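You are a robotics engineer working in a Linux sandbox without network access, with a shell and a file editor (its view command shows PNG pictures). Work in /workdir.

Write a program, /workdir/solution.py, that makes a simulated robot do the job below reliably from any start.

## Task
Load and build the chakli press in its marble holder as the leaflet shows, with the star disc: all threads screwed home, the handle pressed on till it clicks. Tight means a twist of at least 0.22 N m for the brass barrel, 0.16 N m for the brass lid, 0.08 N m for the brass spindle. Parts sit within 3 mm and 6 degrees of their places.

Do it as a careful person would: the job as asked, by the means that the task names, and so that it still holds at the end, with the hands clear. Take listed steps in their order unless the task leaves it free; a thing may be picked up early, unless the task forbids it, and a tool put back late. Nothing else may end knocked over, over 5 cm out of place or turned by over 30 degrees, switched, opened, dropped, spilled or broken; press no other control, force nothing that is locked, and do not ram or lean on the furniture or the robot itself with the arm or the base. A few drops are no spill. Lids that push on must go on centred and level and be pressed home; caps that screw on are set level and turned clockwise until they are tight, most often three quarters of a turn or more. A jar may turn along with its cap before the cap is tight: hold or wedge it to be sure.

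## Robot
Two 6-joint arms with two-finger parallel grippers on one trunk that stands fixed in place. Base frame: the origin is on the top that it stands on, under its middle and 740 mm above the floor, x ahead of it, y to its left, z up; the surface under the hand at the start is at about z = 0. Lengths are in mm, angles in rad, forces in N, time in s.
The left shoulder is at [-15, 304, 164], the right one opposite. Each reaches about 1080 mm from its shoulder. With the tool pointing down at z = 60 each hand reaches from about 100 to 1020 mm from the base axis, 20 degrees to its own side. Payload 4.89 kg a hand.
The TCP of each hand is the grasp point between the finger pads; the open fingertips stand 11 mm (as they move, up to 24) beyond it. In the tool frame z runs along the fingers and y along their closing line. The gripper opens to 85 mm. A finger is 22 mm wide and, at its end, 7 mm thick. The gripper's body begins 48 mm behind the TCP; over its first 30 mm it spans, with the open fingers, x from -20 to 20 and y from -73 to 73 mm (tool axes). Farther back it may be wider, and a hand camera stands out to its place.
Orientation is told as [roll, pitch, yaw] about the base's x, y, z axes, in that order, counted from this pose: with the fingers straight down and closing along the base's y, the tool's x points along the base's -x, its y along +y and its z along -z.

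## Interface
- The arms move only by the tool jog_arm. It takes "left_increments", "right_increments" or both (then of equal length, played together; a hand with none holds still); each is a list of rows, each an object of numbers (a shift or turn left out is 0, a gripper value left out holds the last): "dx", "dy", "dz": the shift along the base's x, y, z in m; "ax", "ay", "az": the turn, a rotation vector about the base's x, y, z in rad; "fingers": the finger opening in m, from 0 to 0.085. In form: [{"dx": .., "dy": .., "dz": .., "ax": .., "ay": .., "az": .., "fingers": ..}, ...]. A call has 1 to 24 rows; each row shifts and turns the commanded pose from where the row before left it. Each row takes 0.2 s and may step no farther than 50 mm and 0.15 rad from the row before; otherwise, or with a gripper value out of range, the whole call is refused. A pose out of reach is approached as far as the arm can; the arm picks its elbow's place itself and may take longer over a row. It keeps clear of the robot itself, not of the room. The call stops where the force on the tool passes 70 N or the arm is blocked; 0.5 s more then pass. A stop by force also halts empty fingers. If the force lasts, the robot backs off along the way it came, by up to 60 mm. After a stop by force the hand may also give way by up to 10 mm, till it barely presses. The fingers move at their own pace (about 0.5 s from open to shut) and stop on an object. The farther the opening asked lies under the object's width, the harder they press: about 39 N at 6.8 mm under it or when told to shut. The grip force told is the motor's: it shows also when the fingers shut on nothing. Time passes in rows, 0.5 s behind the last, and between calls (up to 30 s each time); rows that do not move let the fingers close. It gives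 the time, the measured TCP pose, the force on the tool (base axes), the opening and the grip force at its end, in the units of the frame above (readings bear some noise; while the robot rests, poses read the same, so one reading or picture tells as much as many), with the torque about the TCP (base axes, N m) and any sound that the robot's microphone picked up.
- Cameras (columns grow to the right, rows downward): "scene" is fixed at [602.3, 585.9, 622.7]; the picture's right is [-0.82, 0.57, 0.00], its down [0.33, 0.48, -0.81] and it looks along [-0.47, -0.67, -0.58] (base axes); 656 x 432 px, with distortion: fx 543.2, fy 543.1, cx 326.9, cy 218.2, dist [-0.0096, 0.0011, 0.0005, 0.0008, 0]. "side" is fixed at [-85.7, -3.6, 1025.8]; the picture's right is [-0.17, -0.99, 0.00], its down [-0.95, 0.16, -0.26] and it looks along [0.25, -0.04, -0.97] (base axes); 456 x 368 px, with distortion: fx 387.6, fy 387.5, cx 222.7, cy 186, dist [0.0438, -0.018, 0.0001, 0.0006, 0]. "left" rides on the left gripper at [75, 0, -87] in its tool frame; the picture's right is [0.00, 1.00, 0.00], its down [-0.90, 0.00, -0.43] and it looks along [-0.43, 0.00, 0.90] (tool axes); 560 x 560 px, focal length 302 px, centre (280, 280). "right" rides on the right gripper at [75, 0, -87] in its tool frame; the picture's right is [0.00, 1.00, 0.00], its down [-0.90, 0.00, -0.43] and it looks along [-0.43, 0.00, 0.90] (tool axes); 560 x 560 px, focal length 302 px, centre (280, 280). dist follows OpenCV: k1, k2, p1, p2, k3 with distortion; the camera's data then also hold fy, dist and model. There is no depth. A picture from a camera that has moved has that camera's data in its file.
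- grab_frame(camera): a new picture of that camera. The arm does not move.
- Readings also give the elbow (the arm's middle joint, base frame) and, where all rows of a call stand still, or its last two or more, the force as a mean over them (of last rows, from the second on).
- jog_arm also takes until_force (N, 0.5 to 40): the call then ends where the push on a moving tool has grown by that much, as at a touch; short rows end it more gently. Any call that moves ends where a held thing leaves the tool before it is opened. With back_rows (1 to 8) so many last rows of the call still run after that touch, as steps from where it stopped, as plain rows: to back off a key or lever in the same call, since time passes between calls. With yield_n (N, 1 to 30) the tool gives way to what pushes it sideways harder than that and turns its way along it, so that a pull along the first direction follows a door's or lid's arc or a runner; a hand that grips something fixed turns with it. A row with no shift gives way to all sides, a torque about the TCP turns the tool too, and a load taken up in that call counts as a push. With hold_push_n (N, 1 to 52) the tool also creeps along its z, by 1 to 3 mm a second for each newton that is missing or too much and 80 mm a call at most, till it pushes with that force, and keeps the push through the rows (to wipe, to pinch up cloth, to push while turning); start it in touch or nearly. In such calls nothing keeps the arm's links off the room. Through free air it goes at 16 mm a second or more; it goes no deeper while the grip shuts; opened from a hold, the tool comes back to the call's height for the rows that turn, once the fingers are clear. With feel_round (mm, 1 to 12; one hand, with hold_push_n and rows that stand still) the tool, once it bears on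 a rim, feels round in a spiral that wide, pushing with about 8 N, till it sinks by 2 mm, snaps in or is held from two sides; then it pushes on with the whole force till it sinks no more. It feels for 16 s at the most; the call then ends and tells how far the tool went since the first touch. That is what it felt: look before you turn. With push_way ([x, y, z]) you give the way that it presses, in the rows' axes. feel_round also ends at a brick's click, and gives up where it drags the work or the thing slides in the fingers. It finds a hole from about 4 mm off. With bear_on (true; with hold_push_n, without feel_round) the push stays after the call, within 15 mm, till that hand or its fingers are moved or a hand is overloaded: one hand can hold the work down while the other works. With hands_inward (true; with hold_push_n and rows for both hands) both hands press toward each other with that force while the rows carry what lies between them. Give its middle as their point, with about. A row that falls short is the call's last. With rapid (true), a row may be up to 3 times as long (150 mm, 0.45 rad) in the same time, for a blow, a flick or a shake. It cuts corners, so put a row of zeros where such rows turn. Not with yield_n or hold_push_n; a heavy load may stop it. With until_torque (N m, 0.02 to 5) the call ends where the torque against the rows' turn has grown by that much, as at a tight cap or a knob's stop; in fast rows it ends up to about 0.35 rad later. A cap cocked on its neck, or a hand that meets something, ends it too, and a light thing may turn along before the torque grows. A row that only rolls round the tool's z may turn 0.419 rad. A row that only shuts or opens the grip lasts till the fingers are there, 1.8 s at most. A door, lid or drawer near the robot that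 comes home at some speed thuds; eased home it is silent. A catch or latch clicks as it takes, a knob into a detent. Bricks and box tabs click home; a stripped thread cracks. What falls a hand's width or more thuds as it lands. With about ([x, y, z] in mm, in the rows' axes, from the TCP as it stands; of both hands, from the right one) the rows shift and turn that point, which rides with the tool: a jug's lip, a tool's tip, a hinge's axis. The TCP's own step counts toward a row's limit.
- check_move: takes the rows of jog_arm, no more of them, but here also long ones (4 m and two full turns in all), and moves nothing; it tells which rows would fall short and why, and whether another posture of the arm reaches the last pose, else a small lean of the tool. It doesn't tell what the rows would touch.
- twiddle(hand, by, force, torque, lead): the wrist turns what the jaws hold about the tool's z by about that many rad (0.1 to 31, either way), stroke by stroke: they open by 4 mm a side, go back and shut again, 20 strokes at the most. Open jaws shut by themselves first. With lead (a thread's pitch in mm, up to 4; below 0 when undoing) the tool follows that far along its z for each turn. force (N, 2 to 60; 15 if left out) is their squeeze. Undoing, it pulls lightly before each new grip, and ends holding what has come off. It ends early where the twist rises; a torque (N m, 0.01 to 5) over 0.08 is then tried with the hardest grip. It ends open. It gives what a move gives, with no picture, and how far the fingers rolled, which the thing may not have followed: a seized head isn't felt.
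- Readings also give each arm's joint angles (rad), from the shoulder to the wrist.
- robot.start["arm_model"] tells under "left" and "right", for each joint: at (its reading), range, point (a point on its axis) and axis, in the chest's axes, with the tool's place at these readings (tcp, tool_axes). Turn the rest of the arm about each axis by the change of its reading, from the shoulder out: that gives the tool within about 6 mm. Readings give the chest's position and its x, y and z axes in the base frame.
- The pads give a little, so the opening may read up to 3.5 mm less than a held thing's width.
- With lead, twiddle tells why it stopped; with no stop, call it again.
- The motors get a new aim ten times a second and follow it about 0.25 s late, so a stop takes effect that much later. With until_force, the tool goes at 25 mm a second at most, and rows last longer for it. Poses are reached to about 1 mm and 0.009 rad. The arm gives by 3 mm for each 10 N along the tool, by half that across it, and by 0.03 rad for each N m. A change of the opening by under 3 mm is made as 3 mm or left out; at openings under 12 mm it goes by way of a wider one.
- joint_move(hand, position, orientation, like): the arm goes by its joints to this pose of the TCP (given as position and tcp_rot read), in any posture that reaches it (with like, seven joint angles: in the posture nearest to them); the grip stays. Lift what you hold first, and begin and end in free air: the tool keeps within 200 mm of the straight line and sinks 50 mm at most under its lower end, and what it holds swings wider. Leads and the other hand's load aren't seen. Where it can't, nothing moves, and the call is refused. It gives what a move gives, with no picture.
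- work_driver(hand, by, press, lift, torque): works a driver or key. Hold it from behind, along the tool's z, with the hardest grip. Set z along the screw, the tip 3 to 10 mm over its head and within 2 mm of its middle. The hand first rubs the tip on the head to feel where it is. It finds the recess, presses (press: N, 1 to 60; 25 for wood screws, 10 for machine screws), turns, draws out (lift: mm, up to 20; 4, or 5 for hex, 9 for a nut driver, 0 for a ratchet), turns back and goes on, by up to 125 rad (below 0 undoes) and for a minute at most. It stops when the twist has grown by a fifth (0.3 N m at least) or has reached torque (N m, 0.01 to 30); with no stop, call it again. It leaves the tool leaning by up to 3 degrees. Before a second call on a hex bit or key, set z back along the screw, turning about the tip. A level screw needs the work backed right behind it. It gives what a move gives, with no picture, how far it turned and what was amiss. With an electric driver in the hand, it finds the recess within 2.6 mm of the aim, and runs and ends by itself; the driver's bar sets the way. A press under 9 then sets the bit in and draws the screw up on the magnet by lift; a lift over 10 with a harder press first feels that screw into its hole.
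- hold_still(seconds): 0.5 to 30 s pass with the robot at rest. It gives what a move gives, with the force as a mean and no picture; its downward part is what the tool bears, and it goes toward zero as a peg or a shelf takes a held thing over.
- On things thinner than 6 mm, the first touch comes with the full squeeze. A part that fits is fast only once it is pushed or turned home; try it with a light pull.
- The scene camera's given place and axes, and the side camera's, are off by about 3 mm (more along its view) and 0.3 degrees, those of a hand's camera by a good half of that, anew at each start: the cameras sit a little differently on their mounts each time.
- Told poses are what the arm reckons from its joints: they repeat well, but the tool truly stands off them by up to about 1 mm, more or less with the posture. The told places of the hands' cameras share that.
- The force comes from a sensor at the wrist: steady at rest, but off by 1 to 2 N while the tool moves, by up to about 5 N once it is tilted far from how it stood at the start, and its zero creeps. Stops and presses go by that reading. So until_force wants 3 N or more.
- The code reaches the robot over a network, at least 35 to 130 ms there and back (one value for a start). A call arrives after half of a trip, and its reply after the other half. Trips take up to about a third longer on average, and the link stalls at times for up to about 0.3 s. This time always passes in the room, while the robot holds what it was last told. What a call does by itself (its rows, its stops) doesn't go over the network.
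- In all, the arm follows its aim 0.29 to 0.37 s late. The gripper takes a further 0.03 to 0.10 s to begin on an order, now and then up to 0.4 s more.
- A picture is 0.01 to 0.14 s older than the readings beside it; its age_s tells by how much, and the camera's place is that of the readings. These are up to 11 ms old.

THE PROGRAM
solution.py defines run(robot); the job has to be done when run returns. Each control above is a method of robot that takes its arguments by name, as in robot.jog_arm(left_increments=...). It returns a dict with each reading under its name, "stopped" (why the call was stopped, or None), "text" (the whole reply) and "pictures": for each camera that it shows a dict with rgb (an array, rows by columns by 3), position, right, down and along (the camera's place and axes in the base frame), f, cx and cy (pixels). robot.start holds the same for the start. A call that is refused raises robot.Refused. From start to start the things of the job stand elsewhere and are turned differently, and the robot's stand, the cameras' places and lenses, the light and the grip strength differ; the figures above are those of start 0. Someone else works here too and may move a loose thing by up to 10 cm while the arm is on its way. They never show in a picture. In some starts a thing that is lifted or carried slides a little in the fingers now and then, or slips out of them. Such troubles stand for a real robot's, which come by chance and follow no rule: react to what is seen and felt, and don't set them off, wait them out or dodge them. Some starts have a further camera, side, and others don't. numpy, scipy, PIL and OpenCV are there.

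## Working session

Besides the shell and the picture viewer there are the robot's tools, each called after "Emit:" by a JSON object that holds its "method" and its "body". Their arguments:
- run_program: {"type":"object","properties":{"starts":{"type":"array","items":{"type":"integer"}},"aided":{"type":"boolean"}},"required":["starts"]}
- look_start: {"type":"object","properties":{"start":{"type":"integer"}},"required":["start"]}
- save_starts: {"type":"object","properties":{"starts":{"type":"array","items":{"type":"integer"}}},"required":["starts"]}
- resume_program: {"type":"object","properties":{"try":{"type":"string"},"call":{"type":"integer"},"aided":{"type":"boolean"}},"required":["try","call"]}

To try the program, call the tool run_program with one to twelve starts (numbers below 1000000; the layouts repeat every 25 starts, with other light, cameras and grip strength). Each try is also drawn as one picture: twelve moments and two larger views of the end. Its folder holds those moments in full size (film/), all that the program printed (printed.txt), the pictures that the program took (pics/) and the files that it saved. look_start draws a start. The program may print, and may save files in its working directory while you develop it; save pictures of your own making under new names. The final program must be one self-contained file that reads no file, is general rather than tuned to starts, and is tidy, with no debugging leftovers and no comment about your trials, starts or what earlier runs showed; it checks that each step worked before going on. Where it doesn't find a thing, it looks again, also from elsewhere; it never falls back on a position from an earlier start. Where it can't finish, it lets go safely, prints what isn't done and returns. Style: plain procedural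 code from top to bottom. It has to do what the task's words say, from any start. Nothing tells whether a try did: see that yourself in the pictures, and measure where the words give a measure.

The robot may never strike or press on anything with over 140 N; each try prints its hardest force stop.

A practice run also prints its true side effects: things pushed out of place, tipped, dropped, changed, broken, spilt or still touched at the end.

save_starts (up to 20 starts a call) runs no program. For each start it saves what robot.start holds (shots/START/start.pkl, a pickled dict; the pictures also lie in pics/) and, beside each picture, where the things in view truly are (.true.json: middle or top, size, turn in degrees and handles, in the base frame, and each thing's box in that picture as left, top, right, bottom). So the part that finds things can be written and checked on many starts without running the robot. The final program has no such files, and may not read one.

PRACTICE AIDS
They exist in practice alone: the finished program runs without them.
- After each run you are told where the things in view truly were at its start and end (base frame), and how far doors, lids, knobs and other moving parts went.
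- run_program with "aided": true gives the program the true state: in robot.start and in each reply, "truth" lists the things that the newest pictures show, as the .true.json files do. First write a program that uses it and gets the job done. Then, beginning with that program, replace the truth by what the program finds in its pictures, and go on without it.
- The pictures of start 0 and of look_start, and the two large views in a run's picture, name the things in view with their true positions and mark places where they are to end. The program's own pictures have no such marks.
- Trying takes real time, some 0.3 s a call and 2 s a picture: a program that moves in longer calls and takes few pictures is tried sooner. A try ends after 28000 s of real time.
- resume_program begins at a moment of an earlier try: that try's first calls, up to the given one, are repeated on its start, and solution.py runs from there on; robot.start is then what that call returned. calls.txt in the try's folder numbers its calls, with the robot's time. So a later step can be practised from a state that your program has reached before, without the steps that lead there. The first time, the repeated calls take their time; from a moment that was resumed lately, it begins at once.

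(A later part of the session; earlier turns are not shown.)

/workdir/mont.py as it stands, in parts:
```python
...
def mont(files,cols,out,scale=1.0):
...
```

```bash
cd /workdir && ls && ls runs && ls -la runs/016_start3 && cat lib0.py && cat body.py
```

```text
body.py
lib0.py
ls_truth.py
mont.py
pics
runs
shots
solution.py
start0
v
003_start0
004_start3
005_start18
006_start0
007_start0
008_start0
009_start0
010_start0
011_start0
012_start0
013_start0
014_start0
015_start0
016_start10
016_start21
016_start3
016_start6
total 24340
drwxr-xr-x  4 agent agent     4096 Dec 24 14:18 .
drwxr-xr-x 19 agent agent     4096 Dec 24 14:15 ..
-rw-r--r--  1 agent agent     1177 Jan  1  1970 calls.txt
drwxr-xr-x  2 agent agent     4096 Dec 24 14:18 film
-rw-r--r--  1 agent agent  1304989 Jan  1  1970 film.png
drwxr-xr-x  2 agent agent     4096 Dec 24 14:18 pics
-rw-r--r--  1 agent agent      332 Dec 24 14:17 printed.txt
-rw-r--r--  1 agent agent     5506 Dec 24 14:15 solution.py
-rw-r--r--  1 agent agent 23580944 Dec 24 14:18 views.pkl
import numpy as np, cv2, pickle, time
from scipy.spatial.transform import Rotation as Rot
R0=np.diag([-1.,1.,-1.])
S={}
def upd(r):
    S['r']=r
    return r
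def pose(h):
    r=S['r']
    return np.array(r[h+'_position'],float), Rot.from_euler('xyz',r[h+'_tcp_rot'])
def rows_to(p0,q0,p1,q1,step=40,ang=0.13):
    d=np.array(p1,float)-p0; w=(q1*q0.inv()).as_rotvec()
    n=int(max(1,np.ceil(np.linalg.norm(d)/step),np.ceil(np.linalg.norm(w)/ang)))
    return [dict(dx=d[0]/n/1e3,dy=d[1]/n/1e3,dz=d[2]/n/1e3,ax=w[0]/n,ay=w[1]/n,az=w[2]/n) for _ in range(n)]
def jog(robot,h,rows,**kw):
    r=upd(robot.jog_arm(**{h+'_increments':rows},**kw))
    return r
def show(h,tag=''):
    r=S['r']
    print(tag,h,'t',r['clock'],'p',r[h+'_position'],'r',r[h+'_tcp_rot'],'F',r[h+'_ft_force'],'T',r[h+'_wrist_torque'],'w',r[h+'_width'],'g',r[h+'_grip_force'],'stop',r['stopped'])
def goto(robot,h,p,e=(0,0,0),fingers=None,**kw):
    p0,q0=pose(h)
    rows=rows_to(p0,q0,p,Rot.from_euler('xyz',e))
    if fingers is not None: rows[0]['fingers']=fingers/1e3
    for i in range(0,len(rows),24):
        r=jog(robot,h,rows[i:i+24],**kw)
    show(h,f'goto {np.round(p,1)} {np.round(e,2)}')
    return r
def park(h,deg=58,r=250,z=660):
    a=np.radians(deg)
    p=np.array([60+r*np.cos(a)-134*np.sin(a),-420+r*np.sin(a)+134*np.cos(a),z])
    if h=='left': p[1]*=-1
    return p,(0,0,a if h=='right' else -a)
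def short(h,tag=''):
    r=S['r']
    print(tag,r[h+'_position'],r[h+'_tcp_rot'],r[h+'_ft_force'],r[h+'_wrist_torque'],r[h+'_width'],r[h+'_grip_force'])
def truth(r,*names):
    for t in r.get('truth',[]):
        if any(n in t['name'] for n in names): print('   TRUE',t['name'],t['centre'],t['yaw'],t['tilt'],t['foot_top_z'])
def snap(robot,h,*names):
    r=robot.grab_frame(camera=h); truth(r,*names); return r
def mv(robot,h,p,yaw,fingers=None,quiet=True,**kw):
    p0,q0=pose(h)
    rows=rows_to(p0,q0,p,Rot.from_euler('z',yaw))
    if fingers is not None: rows[0]['fingers']=fingers/1e3
    for i in range(0,len(rows),24):
        r=jog(robot,h,rows[i:i+24],**kw)
    if not quiet or r['stopped'] or np.linalg.norm(pose(h)[0]-p)>2: show(h,f'mv {np.round(p,1)}')
def grip(robot,h,w):
    jog(robot,h,[dict(fingers=w/1e3)]); short(h,f'grip {w}')
def extra(tag=''):
    t=S['r']['text'].split('\n')
    print(tag,[l for l in t if not l.startswith(('left','right','chest','clock'))])
def yaw_of(h):
    r=S['r']; q=r[h+'_joint angles']
    y=(q[6]-q[0]) if h=='left' else (q[0]-q[6])
    y0=r[h+'_tcp_rot'][2]
    return y0+2*np.pi*round((y-y0)/(2*np.pi))
def turn(robot,h,yaw,**kw):
    d=yaw-yaw_of(h); n=int(np.ceil(abs(d)/0.4))
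    if n: jog(robot,h,[dict(az=d/n)]*n,**kw)
def tighten(robot,h,target,push,step=0.04,names=()):
    for i in range(25):
        jog(robot,h,[dict(az=-step),{},{}],hold_push_n=push,bear_on=True); short(h,'step')
        if 'sound' in S['r']['text'] : extra()
        if S['r'][h+'_wrist_torque'][2]>=target: break
    snap(robot,h,*names)
def screw(robot,h,width,names,strokes=8,push=4,thr=0.08,rate=0.25,first=True):
    hi=1.5 if h=='left' else 3.7
    for k in range(strokes):
        if k or not first:
            grip(robot,h,width+9); turn(robot,h,hi); grip(robot,h,0)
        n=min(24,int((yaw_of(h)-(hi-5.4))/rate))
        r=jog(robot,h,[dict(az=-rate)]*n,hold_push_n=push,until_torque=thr); show(h,'stroke')
        snap(robot,h,*names)
        if r['stopped']: break
V=[]
def view(robot,h,tag):
    r=robot.grab_frame(camera=h); s=S['r']
    V.append(dict(tag=tag,hand=h,pic=r['pictures'][h],pos=s[h+'_position'],rot=s[h+'_tcp_rot'],width=s[h+'_width'],truth=r.get('truth')))
def over(robot,h,c,z,yaw,back=75,side=0):
    p=[c[0]+back*np.cos(yaw)-side*np.sin(yaw),c[1]+back*np.sin(yaw)+side*np.cos(yaw),z]
    p0,q0=pose(h); y0=yaw_of(h)
    d=np.array(p)-p0; n=int(max(1,np.linalg.norm(d)/45+1,abs(yaw-y0)/0.14+1))
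    w=(Rot.from_euler('z',y0)*q0.inv()).as_rotvec()
    rows=[dict(dx=d[0]/n/1e3,dy=d[1]/n/1e3,dz=d[2]/n/1e3,az=(yaw-y0)/n) for _ in range(n)]+[{}]
    rows[0].update(ax=w[0],ay=w[1])
    for i in range(0,len(rows),24): jog(robot,h,rows[i:i+24])
def run(robot):
    upd(robot.start)
    T={t['name'].split()[-1]:np.array(t['centre']) for t in robot.start['truth']}
    p,_=pose('left')
    mv(robot,'left',[p[0],p[1],400],0)
    mv(robot,'left',[300,200,560],0)
    goto(robot,'left',*park('left'))
    view(robot,'left','park')
    mv(robot,'right',[280,-280,380],0)
    for h,s,names in (('right',1,('ring','disc','barrel')),('left',-1,('log','piston','lid','spindle','handle'))):
        over(robot,h,[175,0],240,s*1.571); view(robot,h,'survey0')
        H=T['holder']
        over(robot,h,H,135,s*1.571); view(robot,h,'cal')
        over(robot,h,H,135,s*2.7,back=40,side=0); view(robot,h,'cal')
        over(robot,h,H,135,s*4.0,back=10,side=30); view(robot,h,'cal')
        over(robot,h,H,135,s*0.0,back=20,side=-30); view(robot,h,'cal')
        over(robot,h,H,135,-s*1.5,back=60,side=0); view(robot,h,'cal')
        over(robot,h,H,70,s*1.571,back=10); view(robot,h,'cal')
        over(robot,h,H,200,s*1.571,back=10)
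        over(robot,h,[160,s*205],240,s*1.571,back=50); view(robot,h,'survey')
        for n in names:
            over(robot,h,T[n],135,s*1.571,back=0); view(robot,h,'hover '+n)
        over(robot,h,[170,s*100],250,s*1.571,back=0)
        if h=='right':
            mv(robot,h,[300,-280,480],1.0)
            mv(robot,'left',[260,150,450],-1.0)
            goto(robot,'right',*park('right'))
    pickle.dump(V,open('views.pkl','wb'))
```

```bash
cd /workdir && cat mont.py && cat ls_truth.py && cat shots/3/pics/000_left.true.json | head -80; ls shots/3/pics
```

```text
import sys,cv2,numpy as np
def mont(files,cols,out,scale=1.0):
    ims=[cv2.imread(f) if isinstance(f,str) else f for f in files]
    h=max(i.shape[0] for i in ims); w=max(i.shape[1] for i in ims)
    rows=(len(ims)+cols-1)//cols
    M=np.zeros((rows*h,cols*w,3),np.uint8)
    for k,i in enumerate(ims):
        M[(k//cols)*h:(k//cols)*h+i.shape[0],(k%cols)*w:(k%cols)*w+i.shape[1]]=i
    if scale!=1: M=cv2.resize(M,None,fx=scale,fy=scale,interpolation=cv2.INTER_CUBIC if scale>1 else cv2.INTER_AREA)
    cv2.imwrite(out,M)
if __name__=='__main__':
    mont(sys.argv[4:],int(sys.argv[2]),sys.argv[1],float(sys.argv[3]))
import json,glob,pickle,os
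import numpy as np
for s in range(25):
    d={}
    for f in glob.glob(f'shots/{s}/pics/*.true.json'):
        for t in json.load(open(f))['things']: d[t['name']]=t
    st=pickle.load(open(f'shots/{s}/start.pkl','rb'))
    print('==',s,list(st['pictures']),st['left_position'],st['right_position'],st['left_tcp_rot'],st['right_tcp_rot'],st['pictures']['scene']['position'],st['pictures']['scene']['rgb'].shape, st['chest position'])
    print('  '+' | '.join(f"{n.split()[-1]} {[int(x) for x in t['centre']]} {[int(x) for x in t['size']]} {int(t['yaw'])}" for n,t in sorted(d.items())))
{"time_s": 0.0, "things": [{"name": "marble holder", "centre": [139.0, 5.0, 11.0], "size": [140.0, 140.0, 22.0], "yaw": -84.0, "tilt": 0, "foot_top_z": [0.0, 22.0]}, {"name": "brass ring", "centre": [172.0, 270.0, 13.0], "size": [62.0, 54.0, 18.0], "yaw": -91.0, "tilt": 0, "foot_top_z": [4.0, 22.0]}, {"name": "star disc", "centre": [62.0, 230.0, 15.0], "size": [44.0, 44.0, 2.0], "yaw": -91.0, "tilt": 0, "foot_top_z": [14.0, 16.0]}, {"name": "chilled dough log", "centre": [214.0, -189.0, 32.0], "size": [39.0, 39.0, 56.0], "yaw": -96.0, "tilt": 0, "foot_top_z": [4.0, 60.0]}, {"name": "brass piston", "centre": [137.0, -181.0, 16.0], "size": [39.0, 39.0, 24.0], "yaw": -96.0, "tilt": 0, "foot_top_z": [4.0, 28.0]}, {"name": "brass barrel", "centre": [170.0, 183.0, 47.0], "size": [45.0, 45.0, 85.0], "yaw": -91.0, "tilt": 0, "foot_top_z": [4.0, 89.0]}, {"name": "brass lid", "centre": [124.0, -270.0, 16.0], "size": [53.0, 53.0, 24.0], "yaw": -96.0, "tilt": 0, "foot_top_z": [4.0, 28.0]}, {"name": "brass spindle", "centre": [203.0, -282.0, 45.0], "size": [26.0, 26.0, 82.0], "yaw": -96.0, "tilt": 0, "foot_top_z": [4.0, 86.0]}, {"name": "wooden handle", "centre": [54.0, -220.0, 13.0], "size": [100.0, 22.0, 18.0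], "yaw": -96.0, "tilt": 0, "foot_top_z": [4.0, 22.0]}, {"name": "press leaflet", "centre": [393.0, 0.0, 133.0], "size": [420.0, 193.0, 265.0], "yaw": -93.0, "tilt": 0, "foot_top_z": [0.0, 265.0], "box": [0, 0, 560, 348]}, {"name": "spindle tray", "centre": [134.0, -229.0, 13.0], "size": [185.0, 250.0, 26.0], "yaw": -96.0, "tilt": 0, "foot_top_z": [0.0, 26.0]}]}000_left.json
000_left.png
000_left.true.json
000_right.json
000_right.png
000_right.true.json
000_scene.json
000_scene.png
000_scene.true.json
000_side.json
000_side.png
000_side.true.json
```

```bash
cd /workdir && cat > vds.py <<'E'
import pickle,numpy as np,cv2
def load(s):
    return pickle.load(open(f'/workdir/runs/016_start{s}/views.pkl','rb'))
def bgr(v): return np.ascontiguousarray(np.asarray(v['pic']['rgb'])[:,:,::-1])
E
python3 -c "
from vds import *
import mont
V=load(3)
for i,v in enumerate(V): print(i,v['tag'],v['hand'],v['pos'],v['rot'],np.round(v['pic']['position'],1),v['width'])
print(V[0]['pic'].keys())
mont.mont([bgr(v) for v in V[0:12]],4,'v/a.png',0.8)
mont.mont([bgr(v) for v in V[12:]],4,'v/b.png',0.8)
"
```

```text
0 park left [80.0, 137.0, 660.0] [0.004, 0.0, -1.011] [ 39.2 199.4 747. ] 85.2
1 survey0 right [175.2, 74.5, 239.9] [-0.003, 0.002, 1.571] [174.5  -1.7 327.2] 85.2
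2 cal right [139.3, 79.9, 135.0] [0.005, 0.0, 1.571] [139.4   3.6 222.2] 85.2
3 cal right [102.1, 22.5, 134.7] [-0.005, -0.002, 2.702] [169.7 -11.2 222.2] 85.2
4 cal right [155.8, -22.5, 134.5] [0.002, 0.0, -2.284] [204.8  33.1 221.6] 85.2
5 cal right [158.3, -25.2, 134.4] [-0.002, 0.003, 0.002] [ 83.1 -26.4 221.9] 85.2
6 cal right [142.5, -54.6, 135.4] [0.007, -0.005, -1.498] [136.3  19.8 222.4] 85.2
7 cal right [138.6, 15.8, 69.6] [-0.004, 0.005, 1.566] [137.7 -60.1 157.3] 85.2
8 survey right [159.7, 255.3, 240.0] [0.0, 0.007, 1.573] [159.3 179.6 327.8] 85.2
9 hover ring right [172.6, 269.5, 135.0] [0.0, -0.003, 1.564] [171.9 193.  222.2] 85.2
10 hover disc right [61.4, 230.0, 135.0] [-0.002, -0.004, 1.573] [ 61.4 153.4 221.6] 85.2
11 hover barrel right [170.3, 183.3, 134.6] [0.002, 0.005, 1.573] [170.  107.6 222.4] 85.2
12 survey0 left [174.7, -74.8, 239.5] [0.002, 0.003, -1.569] [173.7  -1.1 326.5] 85.2
13 cal left [139.3, -69.9, 135.5] [0.0, -0.003, -1.569] [138.6   4.6 221.6] 85.2
14 cal left [101.8, -12.2, 134.7] [0.0, 0.002, -2.7] [169.   18.7 221.4] 85.2
15 cal left [110.2, -7.6, 134.2] [-0.002, 0.0, 2.283] [158.7 -65.6 220.8] 85.2
16 cal left [159.3, -24.4, 133.8] [0.0, -0.002, -0.005] [ 83.8 -25.1 220.3] 85.2
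17 cal left [143.2, 63.9, 135.4] [-0.002, 0.003, 1.503] [137.6 -11.6 222.3] 85.2
18 cal left [138.9, -4.4, 69.5] [0.007, 0.0, -1.573] [137.9  69.9 156.2] 85.2
19 survey left [159.9, -255.3, 239.5] [-0.002, 0.0, -1.571] [ 159.8 -180.9  326.4] 85.2
20 hover log left [213.7, -189.4, 135.9] [-0.004, -0.002, -1.571] [ 213.3 -115.3  222.3] 85.2
21 hover piston left [136.8, -180.7, 134.5] [0.007, 0.0, -1.571] [ 136.  -106.4  221.3] 85.2
22 hover lid left [123.9, -270.0, 135.5] [-0.002, 0.0, -1.571] [ 123.9 -195.5  221.9] 85.2
23 hover spindle left [203.1, -281.6, 134.9] [-0.004, 0.0, -1.571] [ 202.9 -207.7  221.6] 85.2
24 hover handle left [53.9, -220.8, 135.5] [0.007, -0.001, -1.571] [  52.9 -146.4  221.9] 85.2
dict_keys(['position', 'right', 'down', 'along', 'f', 'cx', 'cy', 'age_s', 'rgb'])
```

View /workdir/v/a.png

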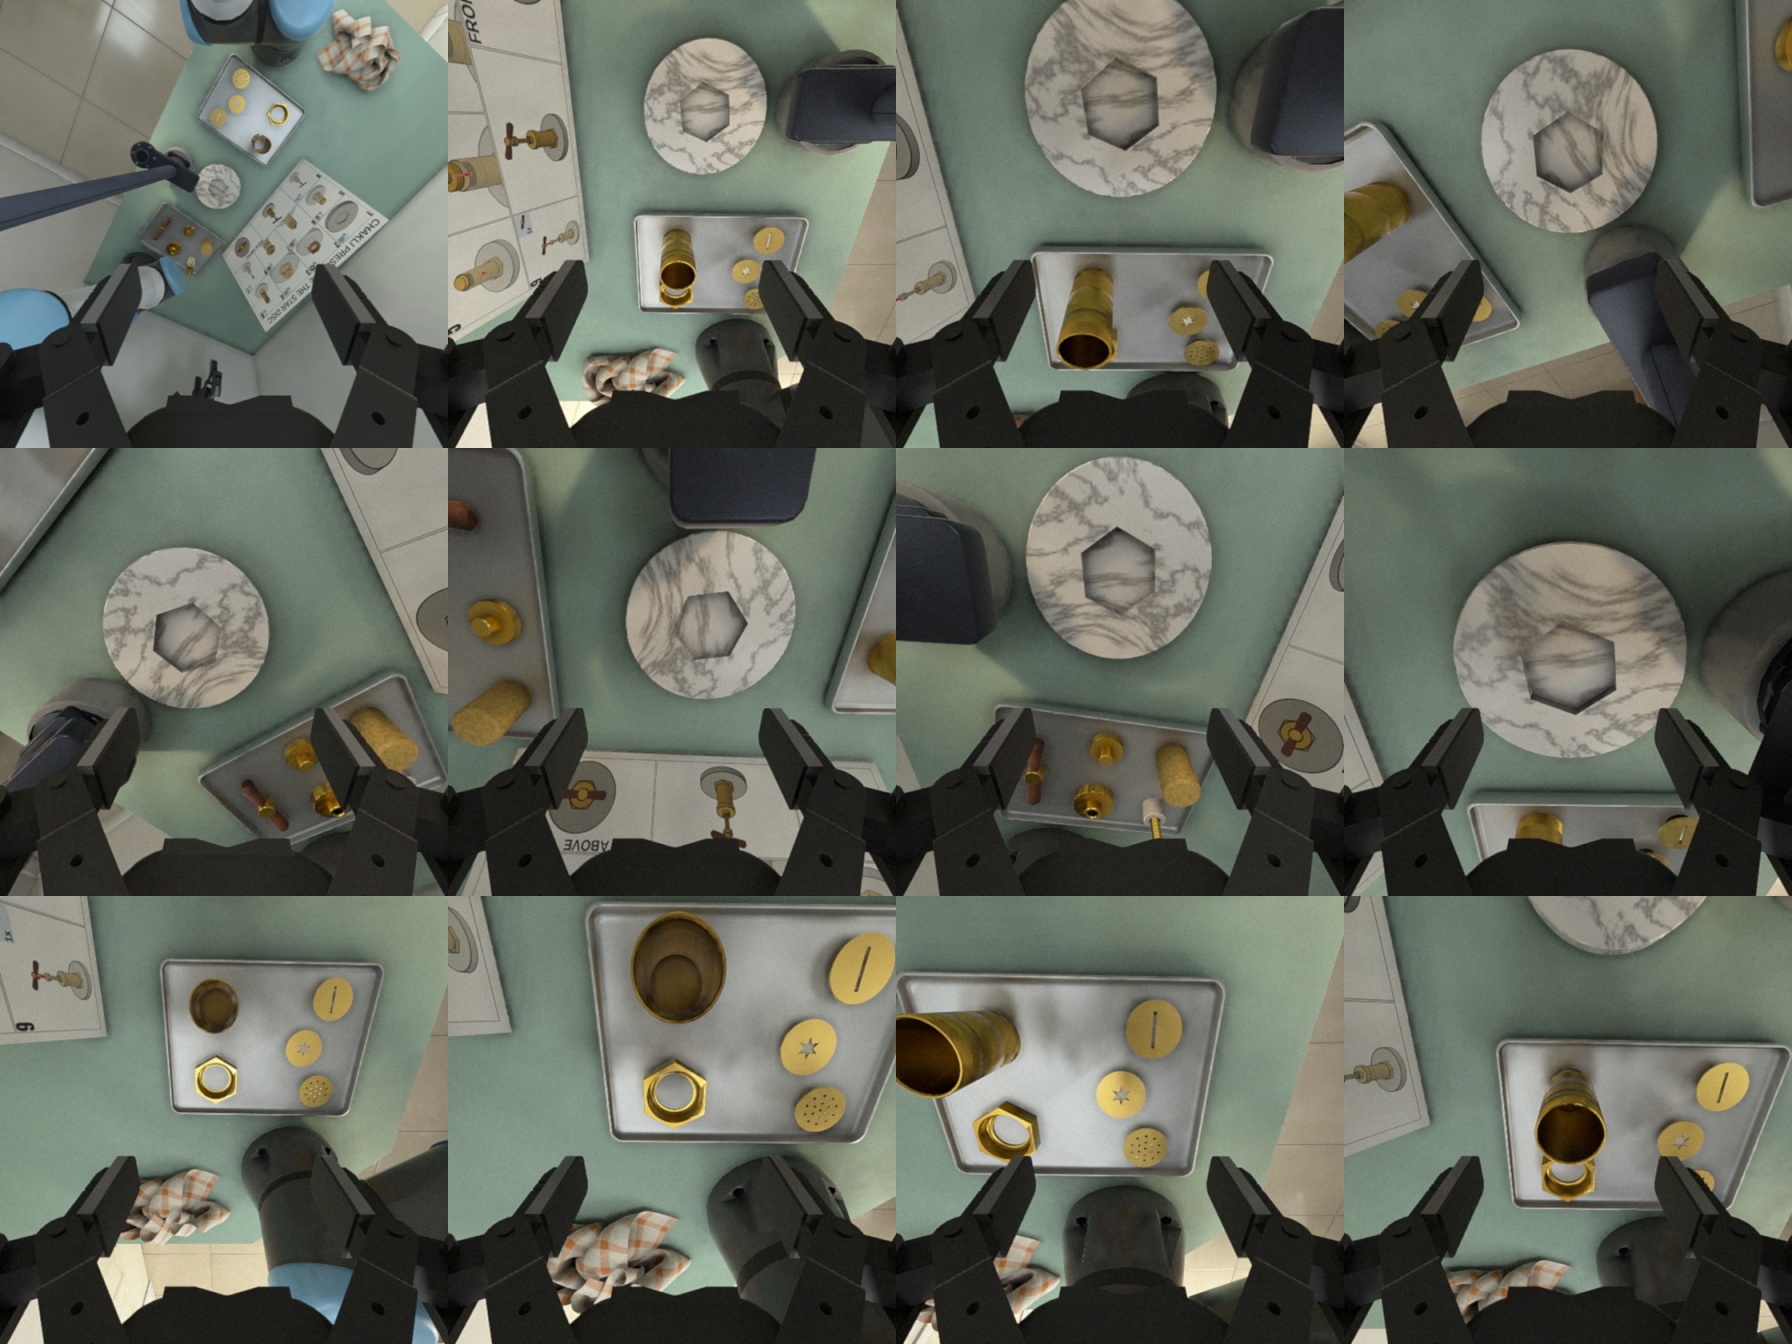

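View /workdir/v/b.png

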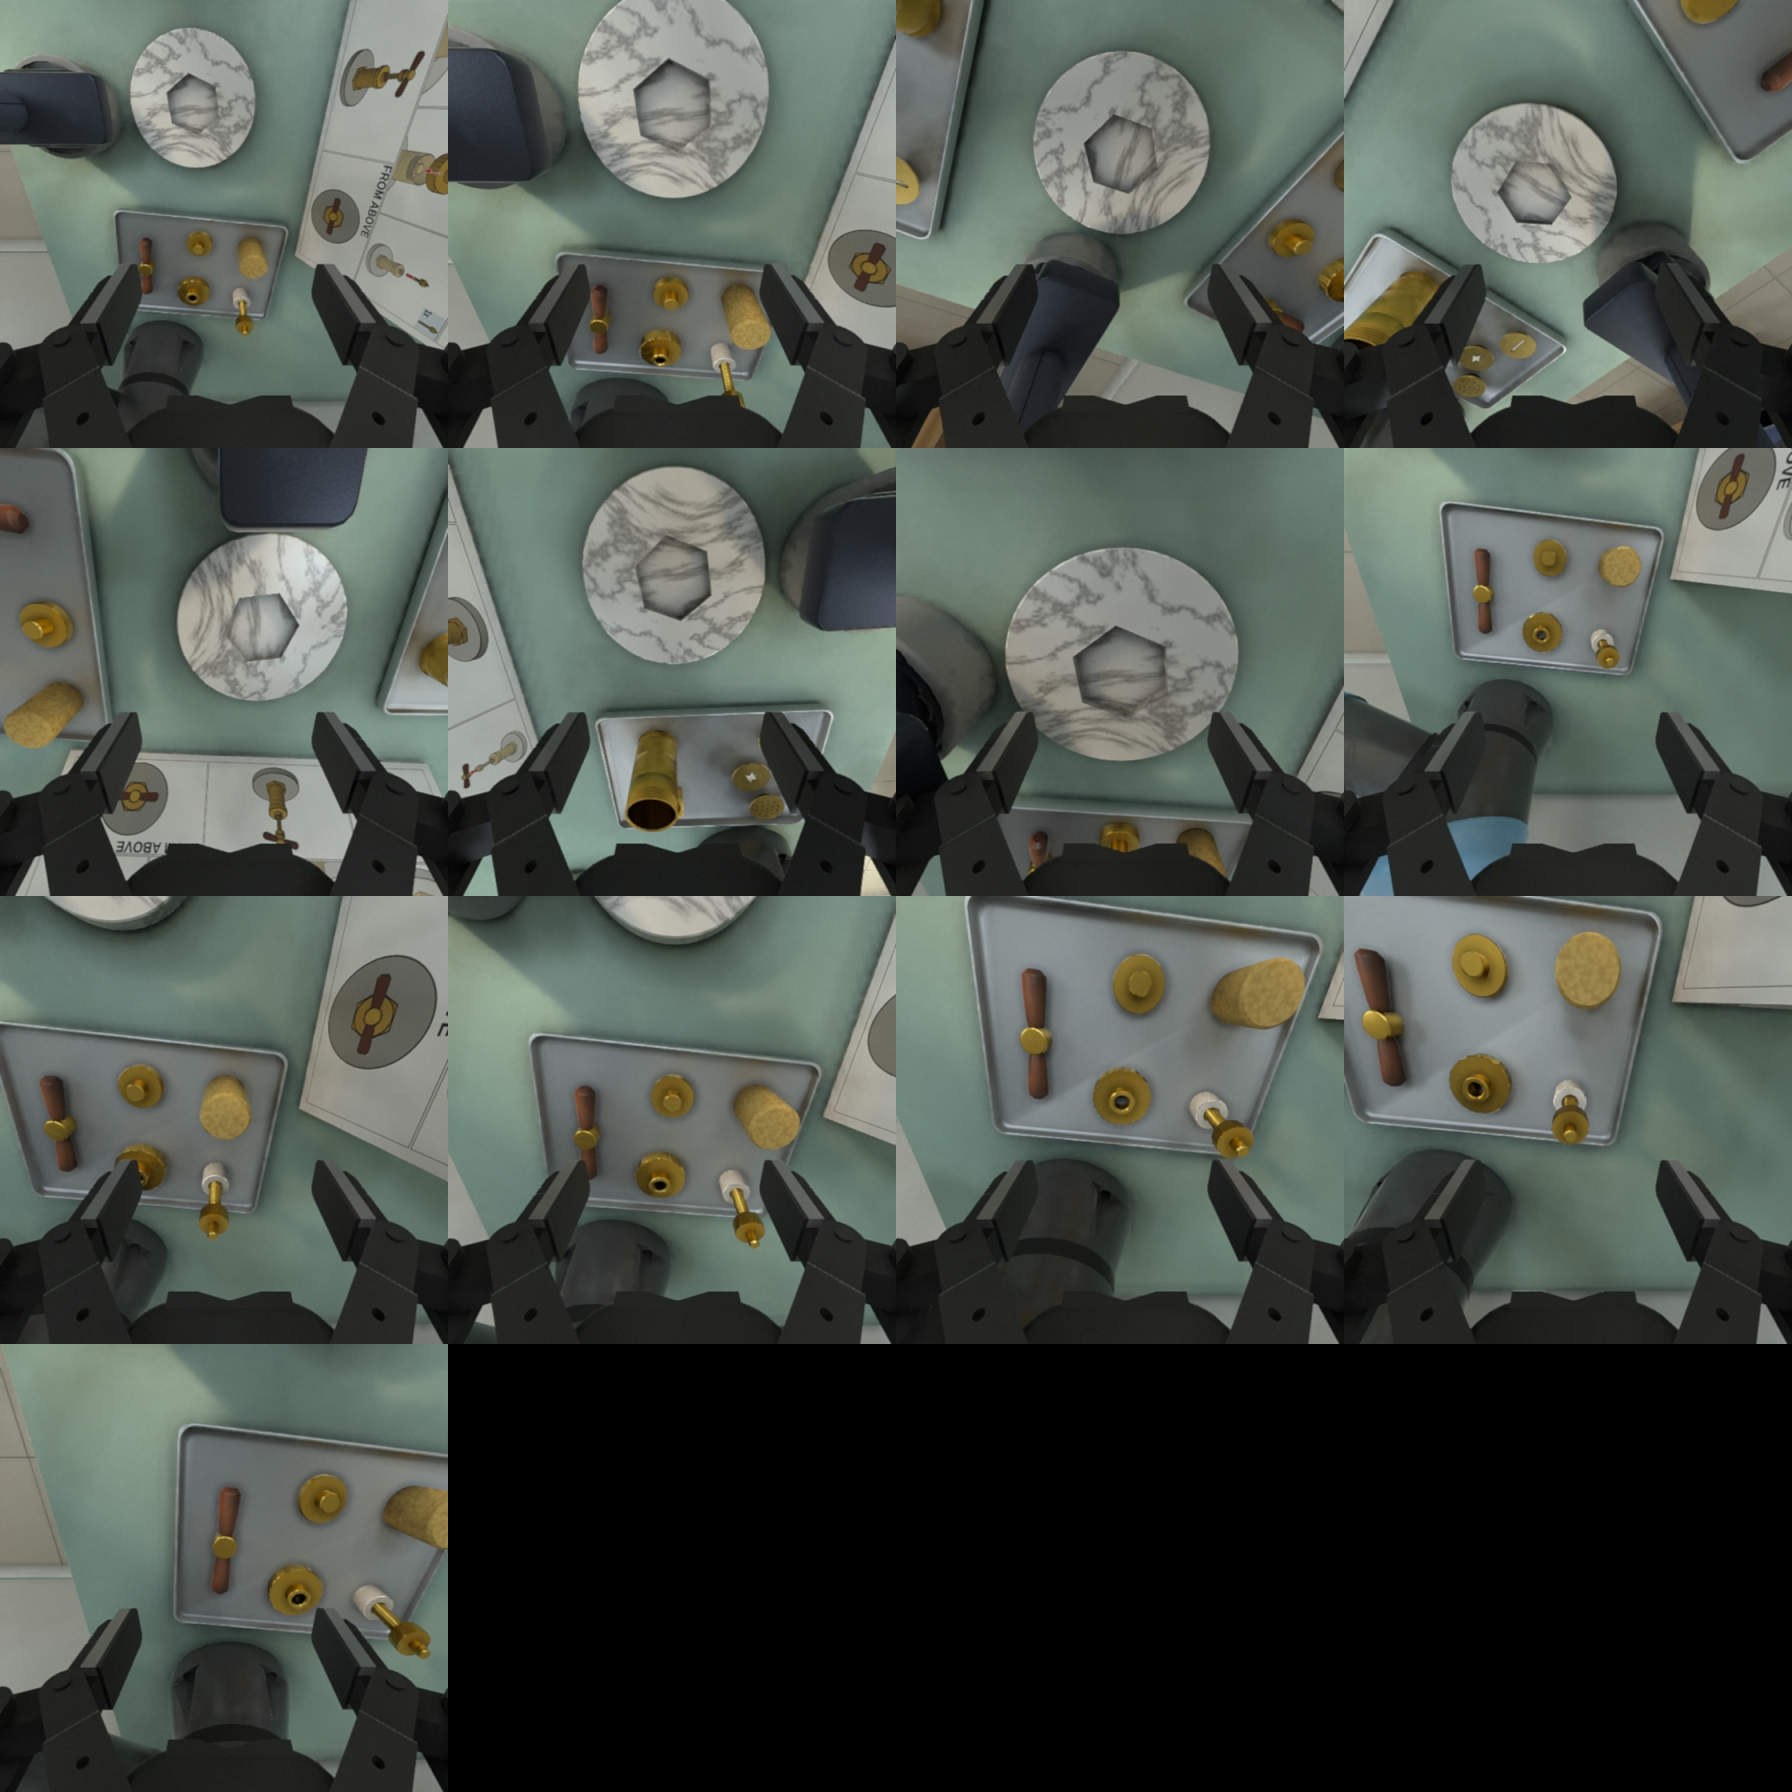

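```bash
cd /workdir && python3 -c "
from vds import *
import mont
ims=[]
for s in (6,10,21):
    V=load(s)
    ims+=[bgr(V[i])[:380] for i in (2,8,13,19)]
mont.mont(ims,4,'v/a.png',0.85)
"
```

```text
(no output)
```

View /workdir/v/a.png

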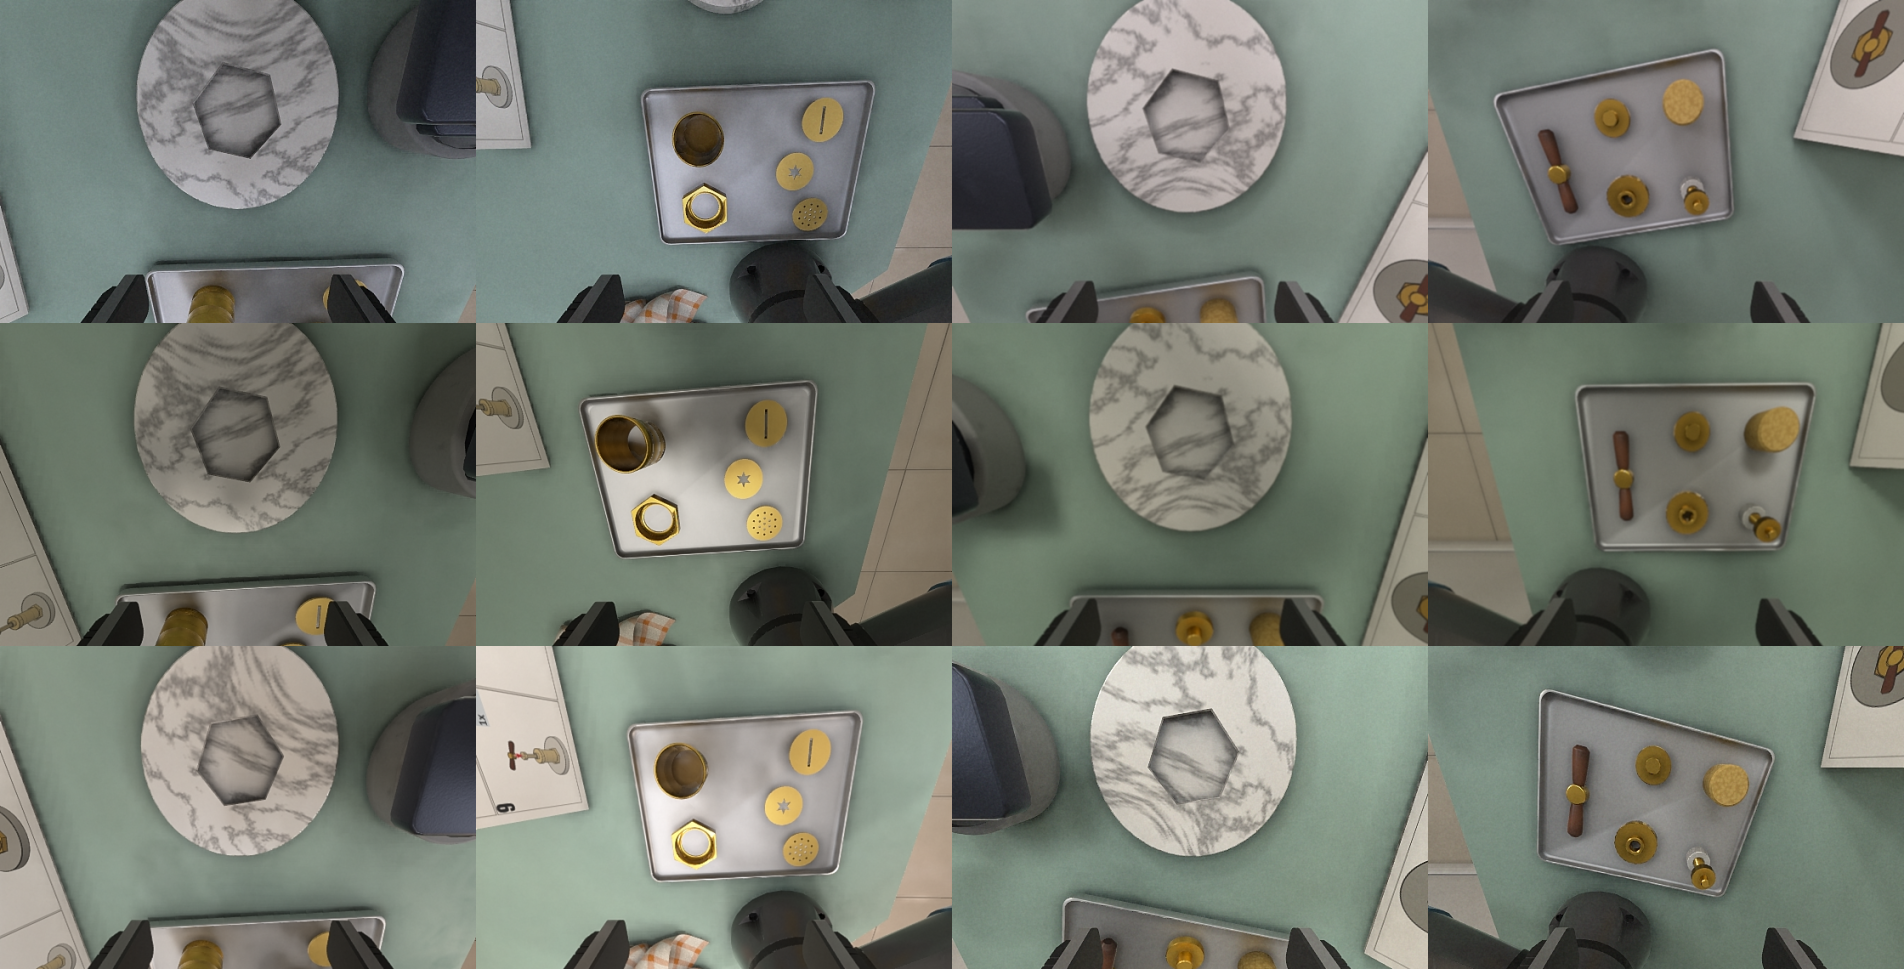

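```bash
cd /workdir && cat > vis0.py <<'E'
import numpy as np, cv2
from scipy.spatial.transform import Rotation as Rot
from scipy.ndimage import map_coordinates, gaussian_filter1d
def camera(pic, fix=np.zeros(6)):
    R=np.column_stack([pic['right'],pic['down'],pic['along']]).astype(float)
    U,_,Vt=np.linalg.svd(R); R=U@Vt
    return dict(p=np.array(pic['position'],float)+R@fix[:3],R=R@Rot.from_rotvec(fix[3:]).as_matrix(),f=pic['f'],c=np.array([pic['cx'],pic['cy']])-0.5)
def project(cam,P):
    c=(np.asarray(P,float)-cam['p'])@cam['R']
    return c[...,:2]/c[...,2:]*cam['f']+cam['c']
E
python3 -c "
from vds import *
from vis0 import *
import mont
V=load(21)
print(V[0]['pic']['right'],V[0]['pic']['position'],V[0]['pic']['f'],V[0]['pic']['cx'])
ims=[]
def crop(v,name,r=50):
    t=[t for t in v['truth'] if name in t['name']][-1 if name!='spindle' else 0]
    uv=project(camera(v['pic']),t['centre'])
    im=cv2.getRectSubPix(bgr(v),(2*r,2*r),(float(uv[0]),float(uv[1])))
    return cv2.resize(im,(450,450),interpolation=cv2.INTER_CUBIC)
for i,n,r in ((9,'ring',60),(10,'star',45),(10,'barrel',100),(11,'barrel',70),(20,'log',60),(21,'piston',40),(22,'lid',45),(24,'brass spindle',70),(24,'handle',75),(13,'lid',35),(13,'piston',35),(13,'handle',50)):
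    ims.append(crop(V[i],n,r))
mont.mont(ims,4,'v/a.png',1)
"
```

```text
[0.8494 0.5276 0.0119] [ 38.6 199.7 746.8] 302.0 280.0
```

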